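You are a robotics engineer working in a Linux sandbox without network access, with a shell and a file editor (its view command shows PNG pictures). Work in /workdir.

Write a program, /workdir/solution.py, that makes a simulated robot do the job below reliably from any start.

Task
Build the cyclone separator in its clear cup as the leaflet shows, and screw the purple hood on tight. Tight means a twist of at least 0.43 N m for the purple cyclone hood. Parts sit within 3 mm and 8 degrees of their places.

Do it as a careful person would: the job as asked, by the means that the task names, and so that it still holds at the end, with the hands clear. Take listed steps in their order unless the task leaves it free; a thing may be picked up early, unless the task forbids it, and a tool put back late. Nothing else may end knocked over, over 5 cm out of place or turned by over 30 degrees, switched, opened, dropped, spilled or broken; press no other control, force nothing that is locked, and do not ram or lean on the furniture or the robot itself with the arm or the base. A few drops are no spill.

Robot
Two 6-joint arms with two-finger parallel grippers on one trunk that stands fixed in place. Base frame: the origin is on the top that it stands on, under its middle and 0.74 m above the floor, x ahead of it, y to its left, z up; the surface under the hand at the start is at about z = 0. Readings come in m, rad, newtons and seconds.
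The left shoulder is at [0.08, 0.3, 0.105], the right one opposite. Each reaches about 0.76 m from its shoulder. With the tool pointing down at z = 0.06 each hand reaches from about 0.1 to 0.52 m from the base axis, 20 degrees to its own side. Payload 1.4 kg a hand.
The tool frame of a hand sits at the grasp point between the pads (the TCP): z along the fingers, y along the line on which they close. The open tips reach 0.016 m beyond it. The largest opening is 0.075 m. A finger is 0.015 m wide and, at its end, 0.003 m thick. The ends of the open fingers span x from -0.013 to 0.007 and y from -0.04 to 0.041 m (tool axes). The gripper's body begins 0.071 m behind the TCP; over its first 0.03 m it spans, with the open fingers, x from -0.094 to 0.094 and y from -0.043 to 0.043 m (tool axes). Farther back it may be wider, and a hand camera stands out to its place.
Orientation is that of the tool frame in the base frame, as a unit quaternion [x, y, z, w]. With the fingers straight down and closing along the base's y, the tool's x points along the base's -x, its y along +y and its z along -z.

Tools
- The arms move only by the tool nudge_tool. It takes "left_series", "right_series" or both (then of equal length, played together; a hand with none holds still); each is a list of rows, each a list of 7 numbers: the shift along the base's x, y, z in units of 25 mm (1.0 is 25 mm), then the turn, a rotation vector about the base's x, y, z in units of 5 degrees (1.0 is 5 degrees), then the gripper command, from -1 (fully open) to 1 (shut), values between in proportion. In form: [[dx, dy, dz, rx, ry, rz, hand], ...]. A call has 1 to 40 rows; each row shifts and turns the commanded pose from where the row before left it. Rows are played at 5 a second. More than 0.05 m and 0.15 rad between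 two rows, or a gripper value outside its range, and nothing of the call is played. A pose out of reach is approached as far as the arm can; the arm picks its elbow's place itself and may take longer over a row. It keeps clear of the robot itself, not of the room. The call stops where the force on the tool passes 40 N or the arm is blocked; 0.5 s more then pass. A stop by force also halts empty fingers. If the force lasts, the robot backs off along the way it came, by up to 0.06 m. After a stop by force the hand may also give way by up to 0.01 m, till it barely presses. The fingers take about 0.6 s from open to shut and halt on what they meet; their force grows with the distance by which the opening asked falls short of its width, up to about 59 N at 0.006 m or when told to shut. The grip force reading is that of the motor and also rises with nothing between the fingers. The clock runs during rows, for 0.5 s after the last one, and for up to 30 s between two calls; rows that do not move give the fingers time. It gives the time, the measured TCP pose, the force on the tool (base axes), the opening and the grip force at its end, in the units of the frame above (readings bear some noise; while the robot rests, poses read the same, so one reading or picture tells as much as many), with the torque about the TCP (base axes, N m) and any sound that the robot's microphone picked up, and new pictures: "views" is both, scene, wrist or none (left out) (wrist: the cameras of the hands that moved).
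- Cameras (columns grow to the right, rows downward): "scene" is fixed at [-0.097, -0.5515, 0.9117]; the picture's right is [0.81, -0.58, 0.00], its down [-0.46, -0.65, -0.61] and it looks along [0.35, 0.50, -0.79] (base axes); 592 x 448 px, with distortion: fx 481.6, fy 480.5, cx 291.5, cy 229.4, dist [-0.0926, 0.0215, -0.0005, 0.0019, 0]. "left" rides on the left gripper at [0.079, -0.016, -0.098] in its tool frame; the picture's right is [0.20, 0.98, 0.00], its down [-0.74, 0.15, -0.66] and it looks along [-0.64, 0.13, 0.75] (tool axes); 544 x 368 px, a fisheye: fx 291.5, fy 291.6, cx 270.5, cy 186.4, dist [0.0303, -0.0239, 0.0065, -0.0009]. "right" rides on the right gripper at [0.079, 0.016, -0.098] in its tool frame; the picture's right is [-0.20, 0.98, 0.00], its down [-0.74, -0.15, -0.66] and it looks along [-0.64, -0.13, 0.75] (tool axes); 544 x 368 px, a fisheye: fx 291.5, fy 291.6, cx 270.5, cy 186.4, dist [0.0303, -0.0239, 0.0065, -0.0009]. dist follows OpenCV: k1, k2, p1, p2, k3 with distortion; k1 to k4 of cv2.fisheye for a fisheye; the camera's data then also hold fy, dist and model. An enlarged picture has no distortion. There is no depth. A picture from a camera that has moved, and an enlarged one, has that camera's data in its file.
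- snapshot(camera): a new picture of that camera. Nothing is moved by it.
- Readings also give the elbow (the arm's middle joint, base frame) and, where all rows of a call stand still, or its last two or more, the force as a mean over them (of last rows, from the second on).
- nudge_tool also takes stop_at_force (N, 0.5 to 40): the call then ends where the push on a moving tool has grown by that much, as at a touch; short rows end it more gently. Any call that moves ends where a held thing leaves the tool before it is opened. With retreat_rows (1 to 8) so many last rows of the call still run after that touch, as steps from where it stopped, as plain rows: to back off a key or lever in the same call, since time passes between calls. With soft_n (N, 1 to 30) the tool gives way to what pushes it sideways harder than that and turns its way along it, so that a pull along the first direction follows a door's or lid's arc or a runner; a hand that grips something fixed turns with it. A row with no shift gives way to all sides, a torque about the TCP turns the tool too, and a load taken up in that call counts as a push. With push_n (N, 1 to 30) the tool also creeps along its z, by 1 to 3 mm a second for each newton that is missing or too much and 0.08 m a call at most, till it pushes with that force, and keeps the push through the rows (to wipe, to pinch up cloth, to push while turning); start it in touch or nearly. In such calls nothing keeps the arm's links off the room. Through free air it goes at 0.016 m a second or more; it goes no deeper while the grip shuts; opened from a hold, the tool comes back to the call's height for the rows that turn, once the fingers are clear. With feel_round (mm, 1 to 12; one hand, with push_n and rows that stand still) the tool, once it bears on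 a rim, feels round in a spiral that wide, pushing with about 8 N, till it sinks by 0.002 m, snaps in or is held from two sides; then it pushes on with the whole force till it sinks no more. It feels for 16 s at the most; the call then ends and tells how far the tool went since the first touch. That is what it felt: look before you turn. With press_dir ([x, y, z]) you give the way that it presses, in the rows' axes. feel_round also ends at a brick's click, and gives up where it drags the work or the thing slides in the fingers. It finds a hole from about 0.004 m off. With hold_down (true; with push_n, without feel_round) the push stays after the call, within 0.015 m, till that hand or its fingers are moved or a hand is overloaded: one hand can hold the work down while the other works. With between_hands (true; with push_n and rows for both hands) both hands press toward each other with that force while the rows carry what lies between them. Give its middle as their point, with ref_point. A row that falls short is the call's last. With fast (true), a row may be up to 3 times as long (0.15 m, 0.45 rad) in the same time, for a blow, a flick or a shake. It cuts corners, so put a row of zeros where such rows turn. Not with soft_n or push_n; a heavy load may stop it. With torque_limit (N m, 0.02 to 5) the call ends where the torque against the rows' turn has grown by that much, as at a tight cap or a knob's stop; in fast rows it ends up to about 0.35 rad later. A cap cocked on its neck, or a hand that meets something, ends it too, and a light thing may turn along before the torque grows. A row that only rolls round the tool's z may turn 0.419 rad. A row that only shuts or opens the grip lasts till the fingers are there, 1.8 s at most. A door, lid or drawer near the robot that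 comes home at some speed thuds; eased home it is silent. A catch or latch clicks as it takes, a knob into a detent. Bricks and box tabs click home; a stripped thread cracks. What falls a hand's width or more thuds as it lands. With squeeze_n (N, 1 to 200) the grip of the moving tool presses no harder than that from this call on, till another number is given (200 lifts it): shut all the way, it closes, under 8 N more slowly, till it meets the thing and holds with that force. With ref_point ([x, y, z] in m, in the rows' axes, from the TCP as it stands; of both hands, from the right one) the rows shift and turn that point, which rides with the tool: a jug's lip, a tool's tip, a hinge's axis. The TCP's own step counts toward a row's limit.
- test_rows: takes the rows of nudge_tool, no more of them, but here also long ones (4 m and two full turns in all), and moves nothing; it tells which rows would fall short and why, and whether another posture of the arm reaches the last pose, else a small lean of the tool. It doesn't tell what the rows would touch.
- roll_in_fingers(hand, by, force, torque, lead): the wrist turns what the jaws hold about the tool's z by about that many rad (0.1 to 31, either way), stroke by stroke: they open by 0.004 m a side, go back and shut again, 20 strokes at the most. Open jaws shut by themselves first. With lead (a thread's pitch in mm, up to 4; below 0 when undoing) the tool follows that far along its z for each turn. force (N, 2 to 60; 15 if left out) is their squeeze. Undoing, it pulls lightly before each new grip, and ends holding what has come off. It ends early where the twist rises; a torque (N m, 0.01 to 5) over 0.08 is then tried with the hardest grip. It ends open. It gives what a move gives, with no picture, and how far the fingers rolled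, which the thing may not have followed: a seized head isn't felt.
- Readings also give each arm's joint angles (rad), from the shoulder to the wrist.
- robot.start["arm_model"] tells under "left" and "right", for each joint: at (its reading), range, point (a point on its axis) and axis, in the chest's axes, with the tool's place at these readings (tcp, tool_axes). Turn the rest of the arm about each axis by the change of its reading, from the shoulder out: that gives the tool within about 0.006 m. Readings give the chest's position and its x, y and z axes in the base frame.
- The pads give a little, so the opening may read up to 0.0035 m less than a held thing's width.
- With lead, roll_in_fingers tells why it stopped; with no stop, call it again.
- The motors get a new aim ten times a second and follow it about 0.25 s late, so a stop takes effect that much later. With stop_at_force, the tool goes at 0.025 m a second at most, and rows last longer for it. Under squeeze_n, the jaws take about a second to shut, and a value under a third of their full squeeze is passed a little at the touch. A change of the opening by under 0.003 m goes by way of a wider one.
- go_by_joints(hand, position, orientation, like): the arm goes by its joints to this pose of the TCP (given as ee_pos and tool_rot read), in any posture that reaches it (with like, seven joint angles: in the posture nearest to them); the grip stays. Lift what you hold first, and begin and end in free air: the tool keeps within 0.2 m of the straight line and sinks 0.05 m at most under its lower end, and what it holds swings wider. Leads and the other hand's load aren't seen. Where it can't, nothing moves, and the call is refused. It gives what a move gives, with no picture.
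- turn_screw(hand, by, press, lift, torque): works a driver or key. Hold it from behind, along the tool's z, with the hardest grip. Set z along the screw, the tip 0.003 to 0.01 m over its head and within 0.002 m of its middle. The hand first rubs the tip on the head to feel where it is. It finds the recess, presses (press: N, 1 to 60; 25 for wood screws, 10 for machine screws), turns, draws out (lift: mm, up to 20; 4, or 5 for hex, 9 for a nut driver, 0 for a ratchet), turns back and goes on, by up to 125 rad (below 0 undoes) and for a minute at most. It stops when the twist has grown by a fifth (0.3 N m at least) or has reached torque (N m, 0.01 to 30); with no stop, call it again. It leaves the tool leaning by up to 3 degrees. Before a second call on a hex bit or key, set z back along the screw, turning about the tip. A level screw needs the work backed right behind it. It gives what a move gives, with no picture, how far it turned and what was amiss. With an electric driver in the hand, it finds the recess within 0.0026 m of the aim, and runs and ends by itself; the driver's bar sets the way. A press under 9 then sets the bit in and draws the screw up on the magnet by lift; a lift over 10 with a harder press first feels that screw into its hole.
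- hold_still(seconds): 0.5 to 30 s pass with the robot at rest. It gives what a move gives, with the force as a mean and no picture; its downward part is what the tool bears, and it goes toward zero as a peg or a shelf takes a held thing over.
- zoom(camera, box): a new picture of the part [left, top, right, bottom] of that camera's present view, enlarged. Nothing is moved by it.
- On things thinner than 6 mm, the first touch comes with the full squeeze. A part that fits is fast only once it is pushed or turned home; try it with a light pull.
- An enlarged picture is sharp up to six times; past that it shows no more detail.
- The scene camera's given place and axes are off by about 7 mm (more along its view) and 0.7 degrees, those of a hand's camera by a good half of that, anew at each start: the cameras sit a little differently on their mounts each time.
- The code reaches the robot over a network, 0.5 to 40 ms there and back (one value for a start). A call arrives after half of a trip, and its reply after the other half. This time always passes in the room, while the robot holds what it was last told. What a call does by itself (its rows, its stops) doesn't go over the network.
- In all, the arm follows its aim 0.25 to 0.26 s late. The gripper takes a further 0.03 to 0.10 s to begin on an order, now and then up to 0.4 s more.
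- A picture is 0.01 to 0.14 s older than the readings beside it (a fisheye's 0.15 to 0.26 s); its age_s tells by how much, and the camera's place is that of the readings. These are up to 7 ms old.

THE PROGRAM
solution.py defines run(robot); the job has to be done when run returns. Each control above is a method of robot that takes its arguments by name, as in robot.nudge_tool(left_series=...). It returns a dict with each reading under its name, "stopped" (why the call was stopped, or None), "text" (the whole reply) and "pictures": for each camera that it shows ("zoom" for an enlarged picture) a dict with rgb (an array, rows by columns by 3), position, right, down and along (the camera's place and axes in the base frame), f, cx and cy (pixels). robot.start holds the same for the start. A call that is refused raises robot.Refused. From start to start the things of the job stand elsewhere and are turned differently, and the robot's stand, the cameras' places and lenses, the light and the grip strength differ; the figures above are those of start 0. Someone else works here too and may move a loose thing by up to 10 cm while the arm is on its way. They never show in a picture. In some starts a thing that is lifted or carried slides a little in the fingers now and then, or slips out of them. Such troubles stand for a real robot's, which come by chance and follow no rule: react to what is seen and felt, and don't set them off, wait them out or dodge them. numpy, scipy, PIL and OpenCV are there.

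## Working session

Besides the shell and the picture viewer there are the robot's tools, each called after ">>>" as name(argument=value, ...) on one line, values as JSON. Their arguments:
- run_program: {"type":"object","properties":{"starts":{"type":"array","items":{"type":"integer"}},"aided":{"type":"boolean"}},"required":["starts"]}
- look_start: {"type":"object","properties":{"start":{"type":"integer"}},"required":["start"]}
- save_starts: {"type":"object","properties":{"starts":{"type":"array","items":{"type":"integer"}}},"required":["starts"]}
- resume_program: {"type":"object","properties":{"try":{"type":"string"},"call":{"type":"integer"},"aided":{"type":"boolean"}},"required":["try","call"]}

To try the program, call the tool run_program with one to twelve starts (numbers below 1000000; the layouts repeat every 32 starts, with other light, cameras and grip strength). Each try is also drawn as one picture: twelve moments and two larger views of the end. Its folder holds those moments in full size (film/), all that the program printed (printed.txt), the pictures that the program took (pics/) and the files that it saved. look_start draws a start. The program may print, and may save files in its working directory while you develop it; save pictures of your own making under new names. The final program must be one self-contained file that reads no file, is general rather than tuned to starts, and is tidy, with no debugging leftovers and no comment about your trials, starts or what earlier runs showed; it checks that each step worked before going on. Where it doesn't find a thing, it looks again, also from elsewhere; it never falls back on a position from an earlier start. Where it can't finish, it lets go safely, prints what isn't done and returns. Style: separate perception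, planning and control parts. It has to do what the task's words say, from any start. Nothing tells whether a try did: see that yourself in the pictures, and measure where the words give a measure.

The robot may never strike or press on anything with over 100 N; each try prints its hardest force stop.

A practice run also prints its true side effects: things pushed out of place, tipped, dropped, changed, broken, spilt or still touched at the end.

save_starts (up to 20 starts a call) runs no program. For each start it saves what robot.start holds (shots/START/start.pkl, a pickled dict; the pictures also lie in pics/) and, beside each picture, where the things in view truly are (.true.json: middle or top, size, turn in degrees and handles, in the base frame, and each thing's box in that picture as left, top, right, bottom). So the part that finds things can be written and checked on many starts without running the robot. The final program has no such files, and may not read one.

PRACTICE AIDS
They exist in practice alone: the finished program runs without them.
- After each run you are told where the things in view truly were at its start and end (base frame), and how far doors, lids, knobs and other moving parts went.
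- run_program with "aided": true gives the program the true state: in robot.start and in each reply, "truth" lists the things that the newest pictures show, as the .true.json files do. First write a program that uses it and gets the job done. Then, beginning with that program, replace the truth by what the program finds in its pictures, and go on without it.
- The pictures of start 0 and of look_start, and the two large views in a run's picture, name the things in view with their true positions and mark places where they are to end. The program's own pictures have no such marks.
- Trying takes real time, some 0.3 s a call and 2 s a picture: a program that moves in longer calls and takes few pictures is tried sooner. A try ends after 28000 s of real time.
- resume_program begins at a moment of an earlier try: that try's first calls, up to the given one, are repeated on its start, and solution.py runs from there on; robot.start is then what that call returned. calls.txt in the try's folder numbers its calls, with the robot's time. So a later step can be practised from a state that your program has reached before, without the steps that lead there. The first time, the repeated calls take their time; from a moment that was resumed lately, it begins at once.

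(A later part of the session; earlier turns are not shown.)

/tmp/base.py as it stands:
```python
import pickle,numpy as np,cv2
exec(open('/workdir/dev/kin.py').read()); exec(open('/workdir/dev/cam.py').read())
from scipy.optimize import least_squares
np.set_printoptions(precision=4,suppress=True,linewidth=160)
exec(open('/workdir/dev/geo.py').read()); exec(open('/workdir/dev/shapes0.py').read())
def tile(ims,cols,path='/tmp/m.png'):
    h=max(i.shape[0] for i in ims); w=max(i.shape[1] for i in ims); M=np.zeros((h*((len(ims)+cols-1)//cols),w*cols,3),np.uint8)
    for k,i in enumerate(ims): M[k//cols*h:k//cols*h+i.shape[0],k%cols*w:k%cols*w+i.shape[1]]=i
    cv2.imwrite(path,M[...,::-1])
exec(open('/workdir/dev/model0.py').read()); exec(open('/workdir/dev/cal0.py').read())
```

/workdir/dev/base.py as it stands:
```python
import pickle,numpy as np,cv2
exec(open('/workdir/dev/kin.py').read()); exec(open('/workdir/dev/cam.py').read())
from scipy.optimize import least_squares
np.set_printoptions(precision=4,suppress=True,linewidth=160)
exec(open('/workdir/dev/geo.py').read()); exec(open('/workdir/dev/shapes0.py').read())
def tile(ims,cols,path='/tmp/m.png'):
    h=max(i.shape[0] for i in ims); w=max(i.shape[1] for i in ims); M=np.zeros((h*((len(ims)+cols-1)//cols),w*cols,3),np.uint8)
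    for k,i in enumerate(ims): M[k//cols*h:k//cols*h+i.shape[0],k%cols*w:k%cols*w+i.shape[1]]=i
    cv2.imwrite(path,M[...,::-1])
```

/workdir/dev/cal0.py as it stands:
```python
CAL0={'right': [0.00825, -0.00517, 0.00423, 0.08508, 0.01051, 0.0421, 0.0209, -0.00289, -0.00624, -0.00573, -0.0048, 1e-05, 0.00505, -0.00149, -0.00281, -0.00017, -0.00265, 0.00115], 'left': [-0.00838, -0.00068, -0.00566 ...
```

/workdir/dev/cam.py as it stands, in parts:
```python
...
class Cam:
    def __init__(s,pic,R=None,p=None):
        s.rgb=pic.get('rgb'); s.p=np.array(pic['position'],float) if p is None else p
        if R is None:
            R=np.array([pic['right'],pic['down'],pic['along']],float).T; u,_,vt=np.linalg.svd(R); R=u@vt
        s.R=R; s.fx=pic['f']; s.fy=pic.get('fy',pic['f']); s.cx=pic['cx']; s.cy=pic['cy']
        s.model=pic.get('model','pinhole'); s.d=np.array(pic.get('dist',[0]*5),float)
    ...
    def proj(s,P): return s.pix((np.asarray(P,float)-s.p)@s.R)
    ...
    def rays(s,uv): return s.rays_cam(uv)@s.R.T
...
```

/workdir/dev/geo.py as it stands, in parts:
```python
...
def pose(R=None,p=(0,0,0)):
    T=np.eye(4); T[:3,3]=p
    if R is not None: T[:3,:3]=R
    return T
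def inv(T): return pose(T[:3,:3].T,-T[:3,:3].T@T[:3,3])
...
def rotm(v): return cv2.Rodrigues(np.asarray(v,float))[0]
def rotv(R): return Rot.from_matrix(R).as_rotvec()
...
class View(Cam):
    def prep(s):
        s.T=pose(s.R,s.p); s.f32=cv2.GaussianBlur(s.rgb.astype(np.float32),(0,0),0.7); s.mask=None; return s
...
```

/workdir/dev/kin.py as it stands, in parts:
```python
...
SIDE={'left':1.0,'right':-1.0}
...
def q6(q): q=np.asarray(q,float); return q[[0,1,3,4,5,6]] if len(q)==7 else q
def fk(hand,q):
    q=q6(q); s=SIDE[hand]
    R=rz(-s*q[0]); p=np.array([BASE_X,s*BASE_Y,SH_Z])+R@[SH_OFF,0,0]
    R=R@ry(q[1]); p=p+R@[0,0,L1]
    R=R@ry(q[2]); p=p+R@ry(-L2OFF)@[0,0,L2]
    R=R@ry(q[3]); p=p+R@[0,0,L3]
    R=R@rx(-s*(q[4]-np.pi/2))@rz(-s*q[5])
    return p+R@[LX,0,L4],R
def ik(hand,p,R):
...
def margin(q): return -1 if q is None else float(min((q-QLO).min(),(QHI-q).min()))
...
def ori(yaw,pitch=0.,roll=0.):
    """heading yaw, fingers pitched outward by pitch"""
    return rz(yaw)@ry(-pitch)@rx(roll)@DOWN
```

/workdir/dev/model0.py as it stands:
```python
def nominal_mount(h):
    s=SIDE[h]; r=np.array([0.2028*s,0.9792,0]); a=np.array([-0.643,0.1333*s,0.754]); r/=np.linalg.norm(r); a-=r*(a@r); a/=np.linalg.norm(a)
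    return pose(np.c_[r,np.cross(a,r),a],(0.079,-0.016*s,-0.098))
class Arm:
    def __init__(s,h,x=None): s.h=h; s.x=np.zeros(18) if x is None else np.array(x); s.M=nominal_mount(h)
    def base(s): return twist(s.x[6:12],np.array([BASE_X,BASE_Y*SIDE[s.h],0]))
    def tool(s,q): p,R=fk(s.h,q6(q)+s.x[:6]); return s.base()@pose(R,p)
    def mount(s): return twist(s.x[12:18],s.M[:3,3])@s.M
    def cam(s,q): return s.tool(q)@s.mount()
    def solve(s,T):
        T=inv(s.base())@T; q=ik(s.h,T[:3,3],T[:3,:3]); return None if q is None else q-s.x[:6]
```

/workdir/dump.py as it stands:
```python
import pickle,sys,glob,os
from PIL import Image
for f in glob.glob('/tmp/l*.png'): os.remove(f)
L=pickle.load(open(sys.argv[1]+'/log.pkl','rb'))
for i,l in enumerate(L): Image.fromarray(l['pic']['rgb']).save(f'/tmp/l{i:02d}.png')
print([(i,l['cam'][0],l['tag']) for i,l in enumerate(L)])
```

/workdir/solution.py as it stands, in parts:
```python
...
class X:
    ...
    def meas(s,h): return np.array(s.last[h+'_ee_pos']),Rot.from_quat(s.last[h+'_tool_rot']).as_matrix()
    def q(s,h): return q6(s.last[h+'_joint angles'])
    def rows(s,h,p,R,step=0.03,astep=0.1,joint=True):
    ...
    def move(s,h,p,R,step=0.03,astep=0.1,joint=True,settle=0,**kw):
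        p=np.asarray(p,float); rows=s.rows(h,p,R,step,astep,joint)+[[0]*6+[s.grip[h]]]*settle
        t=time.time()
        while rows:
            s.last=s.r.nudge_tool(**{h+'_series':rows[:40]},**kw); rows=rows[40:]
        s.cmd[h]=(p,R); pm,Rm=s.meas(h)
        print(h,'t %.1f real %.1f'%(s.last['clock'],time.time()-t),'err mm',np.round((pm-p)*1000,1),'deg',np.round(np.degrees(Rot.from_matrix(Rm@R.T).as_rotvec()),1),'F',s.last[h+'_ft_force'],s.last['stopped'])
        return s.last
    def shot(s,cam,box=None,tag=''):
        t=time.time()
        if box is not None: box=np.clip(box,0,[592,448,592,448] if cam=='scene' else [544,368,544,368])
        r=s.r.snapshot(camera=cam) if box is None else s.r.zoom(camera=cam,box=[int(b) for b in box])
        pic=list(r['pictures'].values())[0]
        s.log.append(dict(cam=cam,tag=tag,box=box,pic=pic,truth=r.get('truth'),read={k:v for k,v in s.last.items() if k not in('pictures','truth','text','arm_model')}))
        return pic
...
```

View /tmp/m.png

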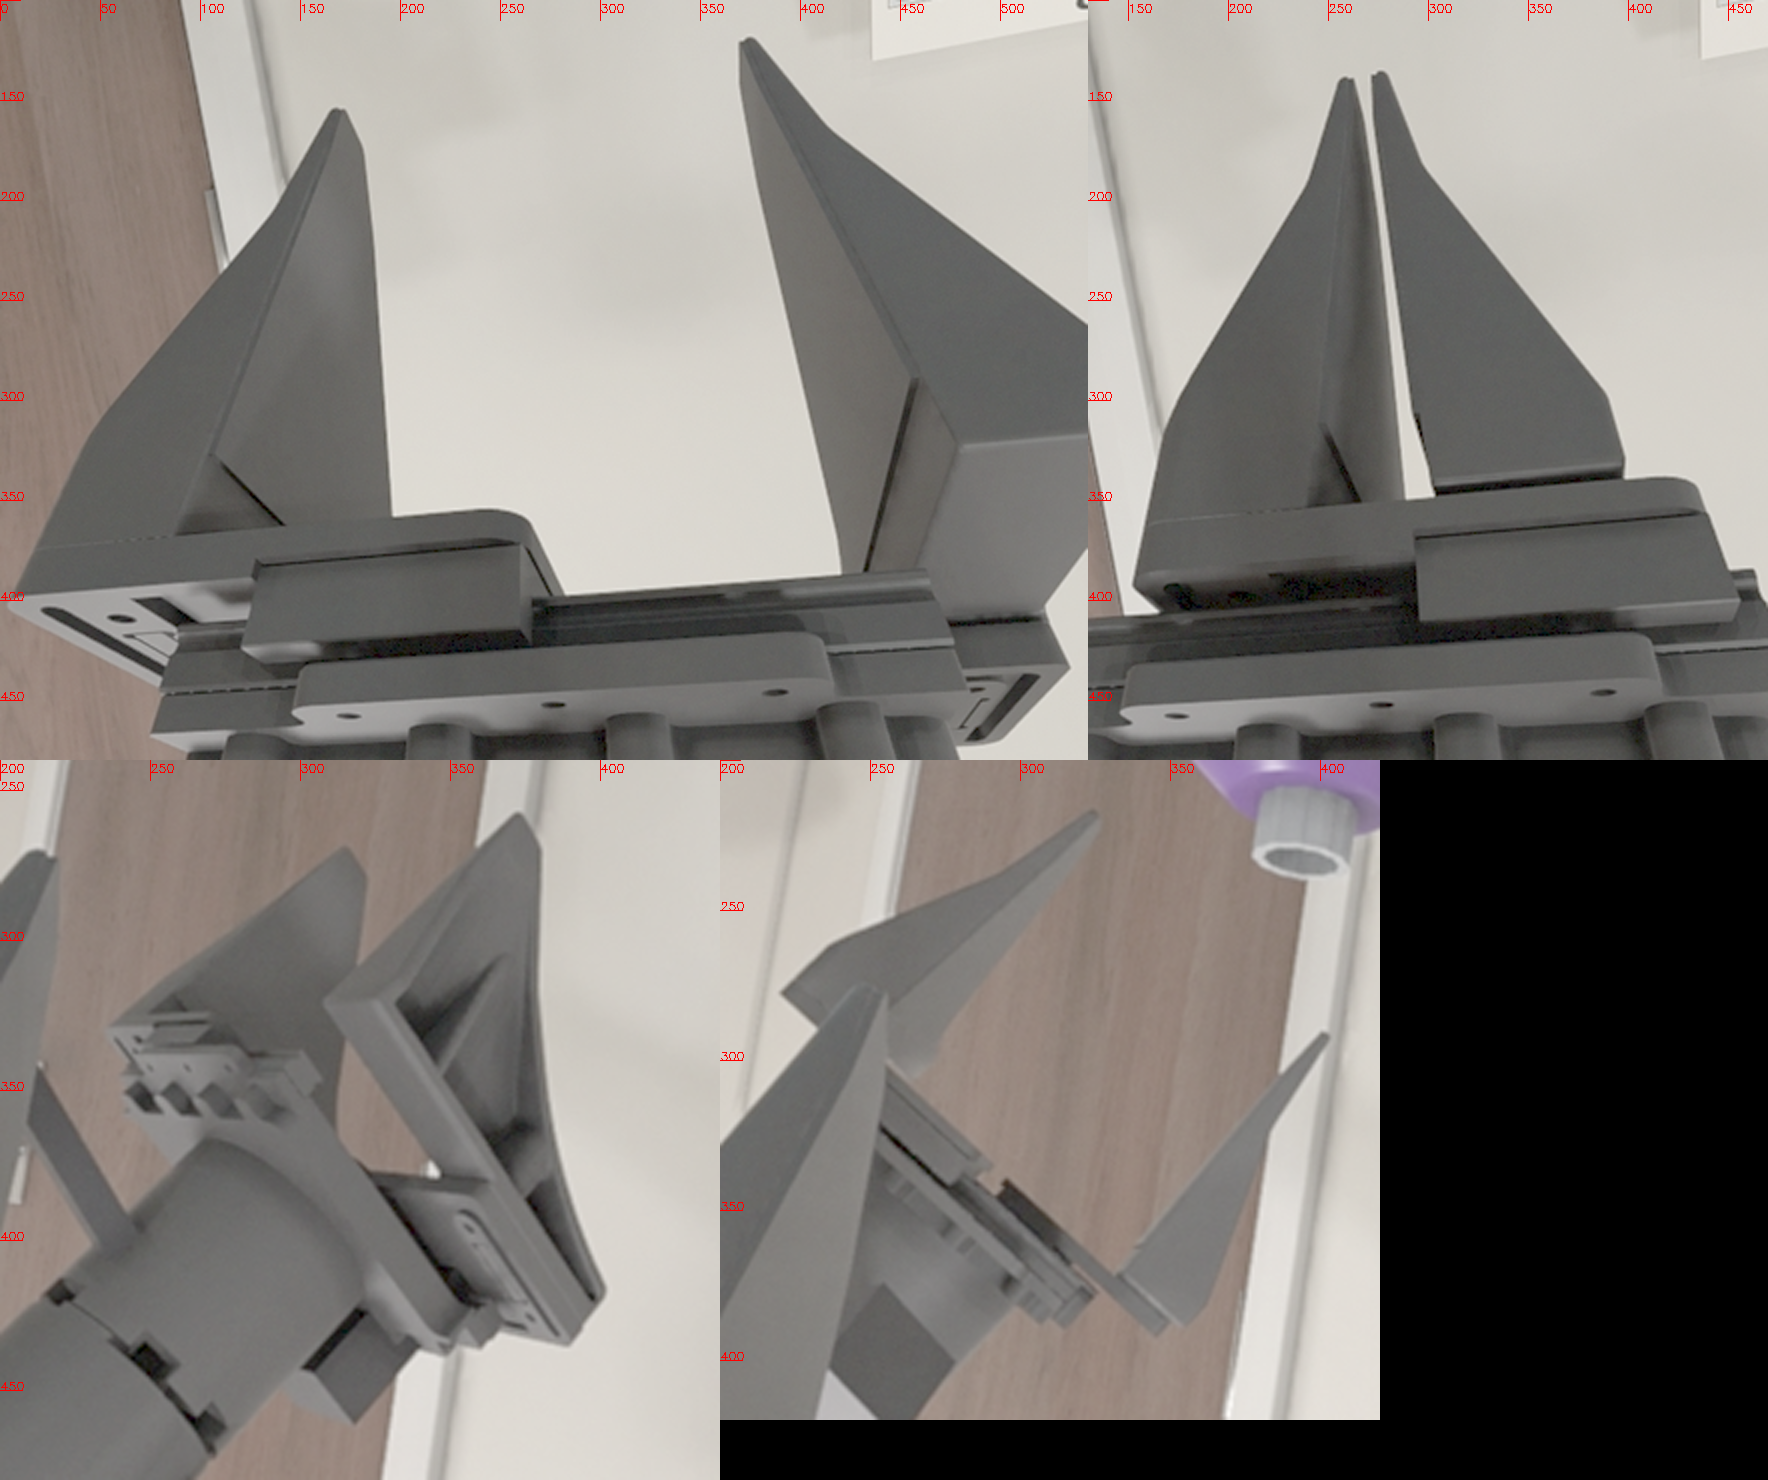

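```bash
cd /workdir; cat > /tmp/t.py <<'EOF'
exec(open('/tmp/base.py').read())
import json,re
d='/workdir/runs/008_start0/pics/'
J=lambda n: json.load(open(d+n+'.json'))
A={h:Arm(h,CAL0[h]) for h in SIDE}
for label,M in (('cal',A['right'].mount()),('nom',A['right'].M)):
  print(label)
  a=Cam(J('015_zoom'),M[:3,:3],M[:3,3])
  for n,s,u0,u1 in [('tip',-1,(169,155),(259,139)),('knee',-1,(137.5,206),(240.5,191)),('shoulder',-1,(50,310),(173.5,301)),('base',-1,(5,401.5),(153,392.5)),('notch',-1,(106.5,327.5),(247.5,312.5)),('carr',-1,(260,372.5),(437.5,356.5)),('tip',1,(374,119),(276,136)),('knee',1,(414,163.5),(297.5,184)),('notch',1,(459,288.5),(295,306.5)),('binner',1,(480,322.5),(304.5,345))]:
    f=lambda P: np.r_[a.proj(P+[0,s*.0375,0])-u0,a.proj(P+[0,s*.0013,0])-u1]
    r=least_squares(f,np.zeros(3)); print(n,s,r.x*1000,r.fun)
# side view
def true_T(h,pic):
    Tn=View({**pic,'rgb':np.zeros((9,9,3),np.uint8)}).prep().T@inv(A[h].M); q=ik(h,Tn[:3,3],Tn[:3,:3]); return A[h].cam(q)
Tc=true_T('left',J('023_zoom')); Tt=pose(ori(0,np.radians(40)),(0.36,-0.12,0.22)); T=inv(Tt)@Tc
c=Cam(J('023_zoom'),T[:3,:3],T[:3,3])
for n,uv,y in [('tip',(520,813),.0385),('kink',(541,850),.0385),('mid',(540,1010),.0385),('mid2',(558,1150),.040),('far',(606,1290),.06),('farb',(570,1344),.06),('nearb',(326,1005),.0385),('tip2',(346,847),-.0385),('kink2',(366,882),-.0385),('mid',(358,985),-.0385),('body',(450,1352),.05),('motor',(355,1422),.015)]:
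    v=c.rays(np.array([uv[0]/3+200,(uv[1]-760)/3+240])); print(n,(c.p+v*(y-c.p[1])/v[1])*1000)
EOF
python3 /tmp/t.py
```

```text
cal
tip -1 [ 4.518  -1.8582 13.7028] [-0.05   -0.2921  0.0483  0.2824]
knee -1 [  4.0646  -8.056  -12.8448] [ 0.0594  0.3876 -0.0571 -0.3727]
shoulder -1 [  1.9061 -25.3898 -48.5271] [ 0.3097  2.6756 -0.2951 -2.5494]
base -1 [  3.0726 -25.241  -71.3508] [ 0.1224  1.5147 -0.1154 -1.4281]
notch -1 [  4.7975  -4.2007 -56.3983] [ 0.0072  0.067  -0.0068 -0.0635]
carr -1 [  3.0579  34.6964 -69.2944] [-0.042  -0.4954  0.0394  0.4647]
tip 1 [ 4.8306  2.1298 13.5661] [ 0.0167  0.0974 -0.0173 -0.1009]
knee 1 [  4.2427   8.1626 -13.3896] [ 0.1964  1.2846 -0.2048 -1.3396]
notch 1 [  5.2722   4.6189 -56.4129] [ 0.0175  0.1625 -0.0186 -0.1723]
binner 1 [  3.991    5.92   -64.2484] [ 0.2694  2.8567 -0.2867 -3.0405]
nom
tip -1 [-0.2809 -0.3004 16.735 ] [-0.0581 -0.3414  0.0561  0.33  ]
knee -1 [-0.8169 -6.4964 -9.8108] [ 0.051   0.335  -0.049  -0.3222]
shoulder -1 [ -3.1048 -23.8353 -45.4885] [ 0.3012  2.6218 -0.2871 -2.4987]
base -1 [ -2.009  -23.6912 -68.3202] [ 0.1171  1.4619 -0.1105 -1.3787]
notch -1 [ -0.2027  -2.6367 -53.3704] [ 0.001   0.0096 -0.001  -0.0091]
carr -1 [ -1.9103  36.2769 -66.2679] [-0.0466 -0.5542  0.0437  0.5201]
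tip 1 [ 0.096   3.6924 16.5823] [ 0.0251  0.1471 -0.026  -0.1524]
knee 1 [ -0.5564   9.7305 -10.3695] [ 0.2034  1.3388 -0.2121 -1.3959]
notch 1 [  0.3542   6.194  -53.3936] [ 0.0237  0.2214 -0.0251 -0.2346]
binner 1 [ -0.9473   7.4982 -61.2248] [ 0.2729  2.9149 -0.2904 -3.1016]
tip [ 2.7104 38.5    14.2783]
kink [-8.3513 38.5    14.2078]
mid [-39.4754  38.5    -11.6743]
mid2 [-70.1819  40.     -30.5901]
far [-94.8186  60.     -53.2907]
farb [-96.5335  60.     -70.0199]
nearb [  1.0623  38.5    -61.5344]
tip2 [  3.5507 -38.5     13.457 ]
kink2 [ -8.2814 -38.5     12.7614]
mid [-29.8132 -38.5     -8.6752]
body [-78.2869  50.     -92.2179]
motor [ -93.6744   15.     -109.168 ]
```

```bash
cd /workdir
cat > dev/exp_lib2.py <<'EOF'
import time,pickle,os
d=np.radians
DEAD=d([0.32,0.55,0.35,0.25,0.3,0.35])
class E:
    def __init__(s,robot,cal):
        s.r=robot; s.last=robot.start; s.A={h:Arm(h,cal[h]) for h in SIDE}; s.log=[]
        s.qc={h:s.q(h) for h in SIDE}; s.w={h:s.last[h+'_gripper_width'] for h in SIDE}; s.dir={h:np.zeros(6) for h in SIDE}
        s.truth={}
    def q(s,h): return q6(s.last[h+'_joint angles'])
    def tool(s,h): return s.A[h].tool(s.q(h))
    def note(s,r):
        s.last=r
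        extra=[l for l in r['text'].split('\n') if not l.startswith(('left','right','chest','clock','truth'))]
        if extra: print('   >>',extra)
    def play(s,h,Qs,**kw):
        rows=[]; pp,RR=fk(h,s.qc[h]); g=float(np.clip(1-2*s.w[h]/0.075,-1,1))
        for q in Qs:
            pn,Rn=fk(h,q); rows.append([float(v) for v in [*((pn-pp)/0.025),*(rotv(Rn@RR.T)/d(5)),g]]); pp,RR=pn,Rn
        while rows: s.note(s.r.nudge_tool(**{h+'_series':rows[:40]},**kw)); rows=rows[40:]
        s.qc[h]=Qs[-1]
    def sol(s,h,T):
        q=s.A[h].solve(T); assert margin(q)>0,(h,T,q); return q
    def go(s,h,T,step=0.03,line=False,**kw):
        q1=s.sol(h,T); q0=s.q(h); T0=s.tool(h)
        n=int(max(np.linalg.norm(T[:3,3]-T0[:3,3])/step,np.linalg.norm(rotv(T[:3,:3]@T0[:3,:3].T))/0.08,np.abs(q1-q0).max()/0.1))+1
        if line:
            w=rotv(T[:3,:3]@T0[:3,:3].T); Q=[s.sol(h,pose(rotm(w*t)@T0[:3,:3],T0[:3,3]+t*(T[:3,3]-T0[:3,3]))) for t in np.arange(1,n+1)/n]
        else: Q=[q0+(q1-q0)*t for t in np.arange(1,n+1)/n]
        dq=np.diff([q0]+Q,axis=0); lag=s.qc[h]-q0; out=[]
        for q,v in zip(Q,dq):
            big=np.abs(v)>d(0.06); lag=np.where(big,DEAD*np.sign(v),lag); out.append(q+lag)
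        s.play(h,out+[out[-1]]*(n>2),**kw); s.rep(h,T,'go')
    def fine(s,h,T,tol=0.0007,n=5):
        for i in range(n):
            if np.linalg.norm((s.tool(h)-T)[:3,3])<tol: break
            e=s.sol(h,T)-s.q(h); lag=s.qc[h]-s.q(h)
            new=np.where(e*lag>0,np.sign(e)*np.maximum(np.abs(lag),0.7*DEAD),np.sign(e)*DEAD*0.7)
            s.play(h,[np.where(np.abs(e)>d(0.07),s.q(h)+e+new,s.qc[h])])
        s.rep(h,T,'fine%d'%i)
    def rep(s,h,T,tag):
        M=s.tool(h); print('%6.1f'%s.last['clock'],tag,h[0],'z %.1f'%(M[2,3]*1000),'err',np.round((M-T)[:3,3]*1000,1),np.round(np.degrees(rotv(M[:3,:3]@T[:3,:3].T)),1),'F',s.last[h+'_ft_force'],'M',s.last[h+'_moment'],'w',s.last[h+'_gripper_width'],s.last[h+'_grip_force'],s.last['stopped'] or '')
    def grip(s,h,w,**kw):
        s.w[h]=w; s.play(h,[s.qc[h]]*3,**kw); print('   grip',w,s.last[h+'_gripper_width'],s.last[h+'_grip_force'])
    def shot(s,cam,box=None,tag='',show=()):
        if box is not None: box=np.clip(box,0,[592,448,592,448] if cam=='scene' else [544,368,544,368])
        r=s.r.snapshot(camera=cam) if box is None else s.r.zoom(camera=cam,box=[int(b) for b in box])
        pic=list(r['pictures'].values())[0]
        s.log.append(dict(cam=cam,tag=tag,box=box,pic=pic,truth=r.get('truth'),read={k:v for k,v in s.last.items() if k not in('pictures','truth','text','arm_model')}))
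        for t in r.get('truth') or []:
            if any(n in t['name'] for n in show): print('   TRUE',t['name'],t['centre'],t['yaw'],t['tilt'],t['foot_top_z'])
        return r
    def scene(s,P,w=45,**kw):
        u,v=Cam(s.sc).proj(P); return s.shot('scene',[u-w,v-w,u+w,v+w],**kw)
    def save(s): pickle.dump(s.log,open('log.pkl','wb')); print((' '*199+'\n')*13)
def up(T,z): return pose(None,(0,0,z))@T
def run(robot):
    x=E(robot,CAL0); x.sc={'position':[-0.097,-0.5515,0.9117],'right':[0.815,-0.5794,0.0],'down':[-0.4592,-0.646,-0.6098],'along':[0.3533,0.497,-0.7926],'f':481.6,'cx':291.5,'cy':229.4}
    try: script(x,robot)
    except Exception:
        import traceback; print(traceback.format_exc()[-700:])
    x.save()
CUP=np.array([0.292,0.065,0])
def pick(x,h,name,p,yaw,pitch,w,zc=0.15,**kw):
    T=pose(ori(d(yaw),d(pitch)),p); x.w[h]=w
    x.go(h,up(T,zc-p[2])); x.go(h,up(T,0.04),line=True); x.fine(h,up(T,0.04)); x.shot(h,tag='pre '+name)
    x.go(h,T,0.01,line=True); x.fine(h,T); x.grip(h,0,**kw); x.rep(h,T,'held'); x.shot(h,tag='grip '+name,show=[name])
    x.go(h,up(T,zc-p[2]),line=True); x.shot(h,tag='lifted '+name,show=[name]); print(x.tool(h)[:3,3])
def lower(x,h,name,T,z0,z1,step=0.003,fmax=8):
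    x.go(h,up(T,z0-T[2,3]),line=True); x.fine(h,up(T,z0-T[2,3])); x.shot(h,tag='over '+name,show=[name]); x.scene(CUP+[0,0,.08],tag='over '+name)
    off=x.qc[h]-x.q(h)
    for z in np.arange(z0-step,z1,-step):
        W=up(T,z-T[2,3]); q=x.sol(h,W); v=q-x.sol(h,up(W,0.003)); off=np.where(np.abs(v)>d(0.1),DEAD*np.sign(v),off)
        x.play(h,[q+off]); x.rep(h,W,'down')
        if x.last[h+'_ft_force'][2]>fmax or x.last['stopped']: break
    x.shot(h,tag='down '+name,show=[name])
def release(x,h,name,w,z=0.06):
    T=x.tool(h); x.play(h,[x.q(h)]); x.grip(h,w); x.go(h,up(T,z),0.015,line=True); x.shot(h,tag='after '+name,show=[name]); x.scene(CUP+[0,0,.08],tag='after '+name)
EOF
cat > dev/e4.py <<'EOF'
def script(x,robot):
    for h in SIDE: x.go(h,pose(ori(0,d(20)),(0.36,0.295*SIDE[h],0.2)),line=True)
    x.go('right',pose(ori(d(-45),d(20)),(0.25,-0.5,0.2)))
    h='left'
    pick(x,h,'tube',(0.443,0.103,0.064),-40,22,0.07,zc=0.19)
    T=pose(ori(d(-45),d(22)),CUP+[0,0,0.19]); x.go(h,T)
    lower(x,h,'tube',T,0.10,0.05,fmax=15); release(x,h,'tube',0.06,0.09)
    pick(x,h,'skirt',(0.258,0.349,0.033),10,22,0.072,zc=0.17)
    T=pose(ori(d(-45),d(22)),CUP+[0,0,0.17]); x.go(h,T)
    lower(x,h,'skirt',T,0.11,0.05,fmax=15); release(x,h,'skirt',0.066,0.08)
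EOF
cat > mk.sh <<'EOF'
cat dev/kin.py dev/cam.py dev/geo.py dev/model0.py dev/cal0.py dev/exp_lib2.py dev/$1.py > solution.py
EOF
sh mk.sh e4
```

```text
(no output)
```

>>> run_program(starts=[0], aided=true)

```text
start 0: the program ran to its end; ended at 57 s after 63 calls; force stops 0; side effects: none; picture: runs/009_start0/film.png
truly, at the start (base frame, m): grey dust tube middle [0.443, 0.103, 0.034], turned 120.0 degrees; orange dust skirt middle [0.258, 0.349, 0.014], turned 76.0 degrees; mesh shroud middle [0.442, 0.268, 0.025], turned 62.0 degrees; white cone deck middle [0.455, 0.441, 0.01], turned 142.0 degrees; yellow cyclone cone middle [0.076, -0.092, 0.027], turned 170.0 degrees; yellow cyclone cone middle [0.217, 0.243, 0.027], turned 12.0 degrees; yellow cyclone cone middle [0.13, 0.036, 0.027], turned -100.0 degrees; yellow cyclone cone middle [0.346, -0.145, 0.027], turned 173.0 degrees; yellow cyclone cone middle [0.172, -0.335, 0.027], turned -73.0 degrees; yellow cyclone cone middle [0.445, 0.02, 0.027], turned 63.0 degrees; blue vortex disc middle [0.427, -0.1, 0.018], turned -90.0 degrees; small pleated cartridge middle [0.301, -0.335, 0.015], turned 140.0 degrees; purple cyclone hood middle [0.489, -0.269, 0.053], turned -121.0 degrees; cone stand middle [0.282, -0.13, 0.02], turned -90.0 degrees; clear cyclone cup middle [0.308, 0.065, 0.049], turned -90.0 degrees; cyclone leaflet middle [0.636, 0.065, 0.133], turned -90.0 degrees
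truly, at the end (base frame, m): grey dust tube middle [0.293, 0.064, 0.048], turned 116.0 degrees; orange dust skirt middle [0.258, 0.349, 0.014], turned 76.0 degrees; mesh shroud middle [0.442, 0.268, 0.025], turned 62.0 degrees; white cone deck middle [0.455, 0.441, 0.01], turned 142.0 degrees; yellow cyclone cone middle [0.076, -0.092, 0.027], turned 170.0 degrees; yellow cyclone cone middle [0.217, 0.243, 0.027], turned 12.0 degrees; yellow cyclone cone middle [0.13, 0.036, 0.027], turned -100.0 degrees; yellow cyclone cone middle [0.346, -0.145, 0.027], turned 173.0 degrees; yellow cyclone cone middle [0.172, -0.335, 0.027], turned -73.0 degrees; yellow cyclone cone middle [0.445, 0.02, 0.027], turned 63.0 degrees; blue vortex disc middle [0.427, -0.1, 0.018], turned -90.0 degrees; small pleated cartridge middle [0.301, -0.335, 0.015], turned 140.0 degrees; purple cyclone hood middle [0.489, -0.269, 0.053], turned -121.0 degrees; bearing block middle [0.247, 0.588, 0.022], turned -90.0 degrees; comb board middle [0.272, 0.62, 0.011], turned -90.0 degrees; red comb middle [0.302, 0.62, 0.024], turned -90.0 degrees
```

```bash
cd /workdir; d=$(ls -d runs/* | tail -1); echo $d; grep -v '^ *$' $d/printed.txt | cut -c1-170; python3 dump.py $d
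```

```text
runs/009_start0
   1.8 go l z 199.6 err [ 0.3 -0.7 -0.4] [-0.1  0.2 -0.1] F [0.0, 0.2, -0.8] M [-0.04, 0.04, 0.03] w 0.0753 0.1 
   3.7 go r z 199.9 err [-0.7  0.2 -0.1] [-0.2  0.1 -0.1] F [1.2, 0.4, 1.9] M [0.01, 0.03, -0.01] w 0.0751 0.1 
   6.4 go r z 199.5 err [ 0.2 -1.5 -0.5] [-0.3 -0.2  0.2] F [0.1, -0.5, -0.1] M [-0.03, -0.01, -0.02] w 0.0751 0.0 
   9.0 go l z 189.9 err [-0.2  1.2 -0.1] [0.3 0.1 0.3] F [-2.2, 1.5, -0.9] M [0.01, -0.02, 0.01] w 0.0699 0.0 
  10.7 go l z 101.4 err [-1.5 -0.5 -2.6] [ 0.3  0.6 -0.2] F [1.2, -0.9, 1.1] M [0.01, 0.02, 0.04] w 0.0699 0.1 
  14.4 fine4 l z 102.2 err [ 0.2  1.7 -1.8] [0.2 0.1 0. ] F [0.3, -1.3, 1.8] M [0.0, 0.03, 0.02] w 0.0699 0.0 
  15.9 go l z 65.7 err [0.3 0.4 1.7] [-0.1 -0.1 -0.1] F [-0.7, -0.9, 0.8] M [0.03, 0.03, 0.03] w 0.0699 0.1 
  19.6 fine4 l z 63.0 err [-0.4 -0.2 -1. ] [ 0.1  0.1 -0.1] F [0.1, 0.3, -0.3] M [0.01, -0.04, 0.01] w 0.0699 0.1 
   grip 0 0.0449 59.4
  21.0 held l z 62.6 err [-2.3  0.8 -1.4] [ 0.4  0.5 -0.2] F [0.7, 0.3, 0.6] M [0.02, -0.04, 0.04] w 0.0449 59.4 
   TRUE grey dust tube [0.442, 0.103, 0.034] 121.0 0 [0.0, 0.067]
  23.1 go l z 188.5 err [-1.5 -0.1 -1.5] [ 0.1  0.4 -0.3] F [-2.1, -0.2, -1.9] M [-0.03, -0.04, 0.02] w 0.0449 58.7 
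   TRUE grey dust tube [0.445, 0.101, 0.16] 120.0 0 [0.127, 0.194]
[0.44151209 0.10286622 0.18850287]
  25.1 go l z 189.8 err [-0.9  0.8 -0.2] [-0.   0.3 -0.1] F [0.5, -0.8, 1.1] M [-0.01, 0.01, -0.02] w 0.0449 59.1 
  26.6 go l z 100.0 err [-0.3 -0.4  0. ] [-0.1  0.2  0. ] F [0.7, 0.6, 0.5] M [-0.03, -0.02, 0.01] w 0.0449 58.4 
  26.6 fine0 l z 100.0 err [-0.3 -0.4  0. ] [-0.1  0.2  0. ] F [0.7, 0.6, 0.5] M [-0.03, -0.02, 0.01] w 0.0449 58.4 
   TRUE grey dust tube [0.294, 0.064, 0.072] 116.0 1 [0.038, 0.106]
  27.4 down l z 95.9 err [-0.7  0.6 -1.1] [0.3 0.4 0.1] F [0.3, -1.1, 1.1] M [0.02, 0.04, -0.07] w 0.0449 59.0 
  28.2 down l z 93.4 err [-0.7  0.7 -0.6] [0.2 0.4 0.1] F [0.6, -0.7, 0.0] M [0.01, 0.05, -0.01] w 0.0449 59.0 
  28.9 down l z 90.1 err [-1.6  0.7 -0.9] [ 0.3  0.4 -0. ] F [1.1, 0.2, -0.3] M [0.05, 0.03, 0.0] w 0.0449 59.0 
  29.6 down l z 88.0 err [-1.3  0.4 -0. ] [ 0.2  0.3 -0. ] F [1.1, 0.3, -0.3] M [0.0, 0.08, 0.0] w 0.0449 58.8 
  30.4 down l z 85.9 err [-1.   0.1  0.9] [ 0.1  0.2 -0. ] F [0.5, 0.0, 0.0] M [-0.03, 0.02, -0.02] w 0.0449 58.6 
  31.1 down l z 81.6 err [-1.3  0.5 -0.4] [ 0.2  0.4 -0. ] F [0.8, -0.4, 0.1] M [0.03, 0.06, -0.03] w 0.0449 58.9 
  31.8 down l z 78.4 err [-1.6  0.7 -0.6] [0.2 0.3 0.1] F [0.0, 0.5, -0.6] M [0.02, 0.01, -0.04] w 0.0449 58.1 
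  32.6 down l z 75.3 err [-1.5  0.7 -0.7] [0.3 0.5 0.1] F [-0.3, 0.8, 3.6] M [0.02, 0.12, -0.04] w 0.0449 59.1 
  33.3 down l z 75.3 err [-1.5  0.7  2.3] [0.3 0.5 0.1] F [0.6, 0.3, 4.5] M [0.05, 0.17, 0.0] w 0.0449 58.8 
  34.0 down l z 75.3 err [-1.4  0.5  5.3] [0.2 0.4 0.1] F [0.6, 0.5, 8.4] M [0.12, 0.27, -0.01] w 0.0449 58.7 
  34.8 down l z 75.2 err [-1.6  0.1  8.2] [ 0.2  0.3 -0. ] F [0.3, 1.4, 9.2] M [0.13, 0.25, 0.0] w 0.0449 58.6 
  35.5 down l z 74.4 err [-2.2  0.7 10.4] [ 0.   0.2 -0. ] F [-0.4, 0.7, 11.4] M [0.2, 0.36, -0.03] w 0.0449 58.6 
  36.2 down l z 74.3 err [-1.6  0.1 13.3] [-0.3 -0.1 -0. ] F [-0.2, 1.8, 13.2] M [0.19, 0.38, -0.04] w 0.0449 58.7 
  37.0 down l z 74.3 err [-1.6  0.1 16.3] [-0.6 -0.4 -0. ] F [-1.1, 2.3, 13.4] M [0.11, 0.35, -0.02] w 0.0449 58.7 
  37.7 down l z 74.3 err [-0.9  0.3 19.3] [-0.8 -0.6  0.1] F [-1.6, 1.6, 15.5] M [0.14, 0.41, -0.02] w 0.0449 58.8 
   TRUE grey dust tube [0.293, 0.064, 0.048] 116.0 0 [0.014, 0.081]
   grip 0.06 0.0598 0.0
  41.8 go l z 162.7 err [-1.   1.5 -1.6] [-0.  0. -0.] F [-1.1, 2.3, -2.0] M [0.01, 0.02, -0.02] w 0.0598 0.1 
   TRUE grey dust tube [0.293, 0.064, 0.048] 116.0 0 [0.014, 0.081]
  45.0 go l z 173.0 err [ 1.1 -0.9  3. ] [ 0.4 -0.8 -0.1] F [1.3, 0.3, 0.3] M [-0.01, 0.0, 0.04] w 0.0719 0.0 
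  46.7 go l z 72.3 err [-1.5 -0.1 -0.7] [0.1 0.2 0.1] F [-0.2, -0.9, 0.4] M [0.03, 0.0, 0.03] w 0.0719 0.0 
  50.5 fine4 l z 72.2 err [-0.8 -0.2 -0.8] [ 0.   0.2 -0.2] F [-0.5, -0.8, 0.5] M [-0.01, 0.02, 0.03] w 0.0719 0.1 
  51.5 go l z 58.3 err [-2.1 -1.3 25.3] [ 0.   0.3 -0.3] F [-0.5, 0.1, 1.1] M [0.0, 0.0, -0.02] w 0.0719 0.1 
  55.1 fine4 l z 57.6 err [-2.5 -1.4 24.6] [-0.   0.5 -0.3] F [-0.2, -0.8, 2.3] M [-0.01, -0.02, -0.02] w 0.0719 0.2 
   grip 0 0.0 45.2
  56.7 held l z 57.7 err [-2.  -1.5 24.7] [ 0.   0.4 -0.3] F [0.7, -0.1, 0.3] M [-0.03, 0.02, 0.03] w 0.0 45.2 
   TRUE orange dust skirt [0.258, 0.349, 0.014] 76.0 0 [0.0, 0.028]
[2]),line=True); x.shot(h,tag='lifted '+name,show=[name]); print(x.tool(h)[:3,3])
    ~~~~^^^^^^^^^^^^^^^^^^^^^^^^^^^
  File "solution.py", line 260, in go
    s.play(h,out+[out[-1]]*(n>2),**kw); s.rep(h,T,'go')
    ~~~~~~^^^^^^^^^^^^^^^^^^^^^^^^^^^^
  File "solution.py", line 247, in play
    while rows: s.note(s.r.nudge_tool(**{h+'_series':rows[:40]},**kw)); rows=rows[40:]
                       ~~~~~~~~~~~~~~^^^^^^^^^^^^^^^^^^^^^^^^^^^^^^^^
    return self._answer()
           ~~~~~~~~~~~~^^
Refused: row 1 steps farther than a row can; nothing moved
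[(0, 'l', 'pre tube'), (1, 'l', 'grip tube'), (2, 'l', 'lifted tube'), (3, 'l', 'over tube'), (4, 's', 'over tube'), (5, 'l', 'down tube'), (6, 'l', 'after tube'), (7, 's', 'after tube'), (8, 'l', 'pre skirt'), (9, 'l', 'grip skirt')]
```

```bash
cd /workdir; cat > dev/e5.py <<'EOF'
def script(x,robot):
    for h in SIDE: x.go(h,pose(ori(0,d(20)),(0.36,0.295*SIDE[h],0.2)),line=True)
    def test(h,Ts):
        pp,RR=fk(h,x.qc[h]); rows=[]
        for T in Ts:
            rows.append([float(v) for v in [*((T[:3,3]-pp)/0.025),*(rotv(T[:3,:3]@RR.T)/d(5)),-1]]); pp,RR=T[:3,3],T[:3,:3]
        t=time.time(); r=robot.test_rows(**{h+'_series':rows}); return r,time.time()-t
    r,t=test('left',[pose(ori(d(10),d(22)),(0.258,0.349,z)) for z in (0.15,0.07,0.06,0.05,0.04,0.03)]); print(t,r)
    r,t=test('left',[pose(ori(d(10),d(0)),(0.258,0.349,0.03))]); print(t,r)
    r,t=test('left',[pose(ori(d(-90),d(0)),(0.076,-0.092,0.05))]); print(t,r)
    r,t=test('right',[pose(ori(d(86),d(0)),(0.076,-0.092,0.05))]); print(t,r)
    r,t=test('right',[pose(ori(d(70),d(0)),(0.13,0.036,0.05))]); print(t,r)
    r,t=test('right',[pose(ori(d(0),d(0)),(0.172,-0.335,0.05))]); print(t,r)
    r,t=test('right',[pose(ori(d(90),d(0)),(0.172,-0.335,0.05))]); print(t,r)
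    r,t=test('right',[pose(ori(d(60),d(30)),(0.36,0.2,0.15))]); print(t,r)
EOF
sh mk.sh e5
```

```text
(no output)
```

>>> run_program(starts=[0], aided=true)

```text
start 0: the program ran to its end; ended at 4 s after 10 calls; force stops 0; side effects: none; picture: runs/010_start0/film.png
truly, at the start (base frame, m): grey dust tube middle [0.443, 0.103, 0.034], turned 120.0 degrees; orange dust skirt middle [0.258, 0.349, 0.014], turned 76.0 degrees; mesh shroud middle [0.442, 0.268, 0.025], turned 62.0 degrees; white cone deck middle [0.455, 0.441, 0.01], turned 142.0 degrees; yellow cyclone cone middle [0.076, -0.092, 0.027], turned 170.0 degrees; yellow cyclone cone middle [0.217, 0.243, 0.027], turned 12.0 degrees; yellow cyclone cone middle [0.13, 0.036, 0.027], turned -100.0 degrees; yellow cyclone cone middle [0.346, -0.145, 0.027], turned 173.0 degrees; yellow cyclone cone middle [0.172, -0.335, 0.027], turned -73.0 degrees; yellow cyclone cone middle [0.445, 0.02, 0.027], turned 63.0 degrees; blue vortex disc middle [0.427, -0.1, 0.018], turned -90.0 degrees; small pleated cartridge middle [0.301, -0.335, 0.015], turned 140.0 degrees; purple cyclone hood middle [0.489, -0.269, 0.053], turned -121.0 degrees; cone stand middle [0.282, -0.13, 0.02], turned -90.0 degrees; clear cyclone cup middle [0.308, 0.065, 0.049], turned -90.0 degrees; cyclone leaflet middle [0.636, 0.065, 0.133], turned -90.0 degrees
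truly, at the end (base frame, m): grey dust tube middle [0.443, 0.103, 0.034], turned 120.0 degrees; orange dust skirt middle [0.258, 0.349, 0.014], turned 76.0 degrees; mesh shroud middle [0.442, 0.268, 0.025], turned 62.0 degrees; white cone deck middle [0.455, 0.441, 0.01], turned 142.0 degrees; yellow cyclone cone middle [0.076, -0.092, 0.027], turned 170.0 degrees; yellow cyclone cone middle [0.217, 0.243, 0.027], turned 12.0 degrees; yellow cyclone cone middle [0.13, 0.036, 0.027], turned -100.0 degrees; yellow cyclone cone middle [0.346, -0.145, 0.027], turned 173.0 degrees; yellow cyclone cone middle [0.172, -0.335, 0.027], turned -73.0 degrees; yellow cyclone cone middle [0.445, 0.02, 0.027], turned 63.0 degrees; blue vortex disc middle [0.427, -0.1, 0.018], turned -90.0 degrees; small pleated cartridge middle [0.301, -0.335, 0.015], turned 140.0 degrees; purple cyclone hood middle [0.489, -0.269, 0.053], turned -121.0 degrees; cone stand middle [0.282, -0.13, 0.02], turned -90.0 degrees; clear cyclone cup middle [0.308, 0.065, 0.049], turned -90.0 degrees; bearing block middle [0.247, 0.588, 0.022], turned -90.0 degrees
```

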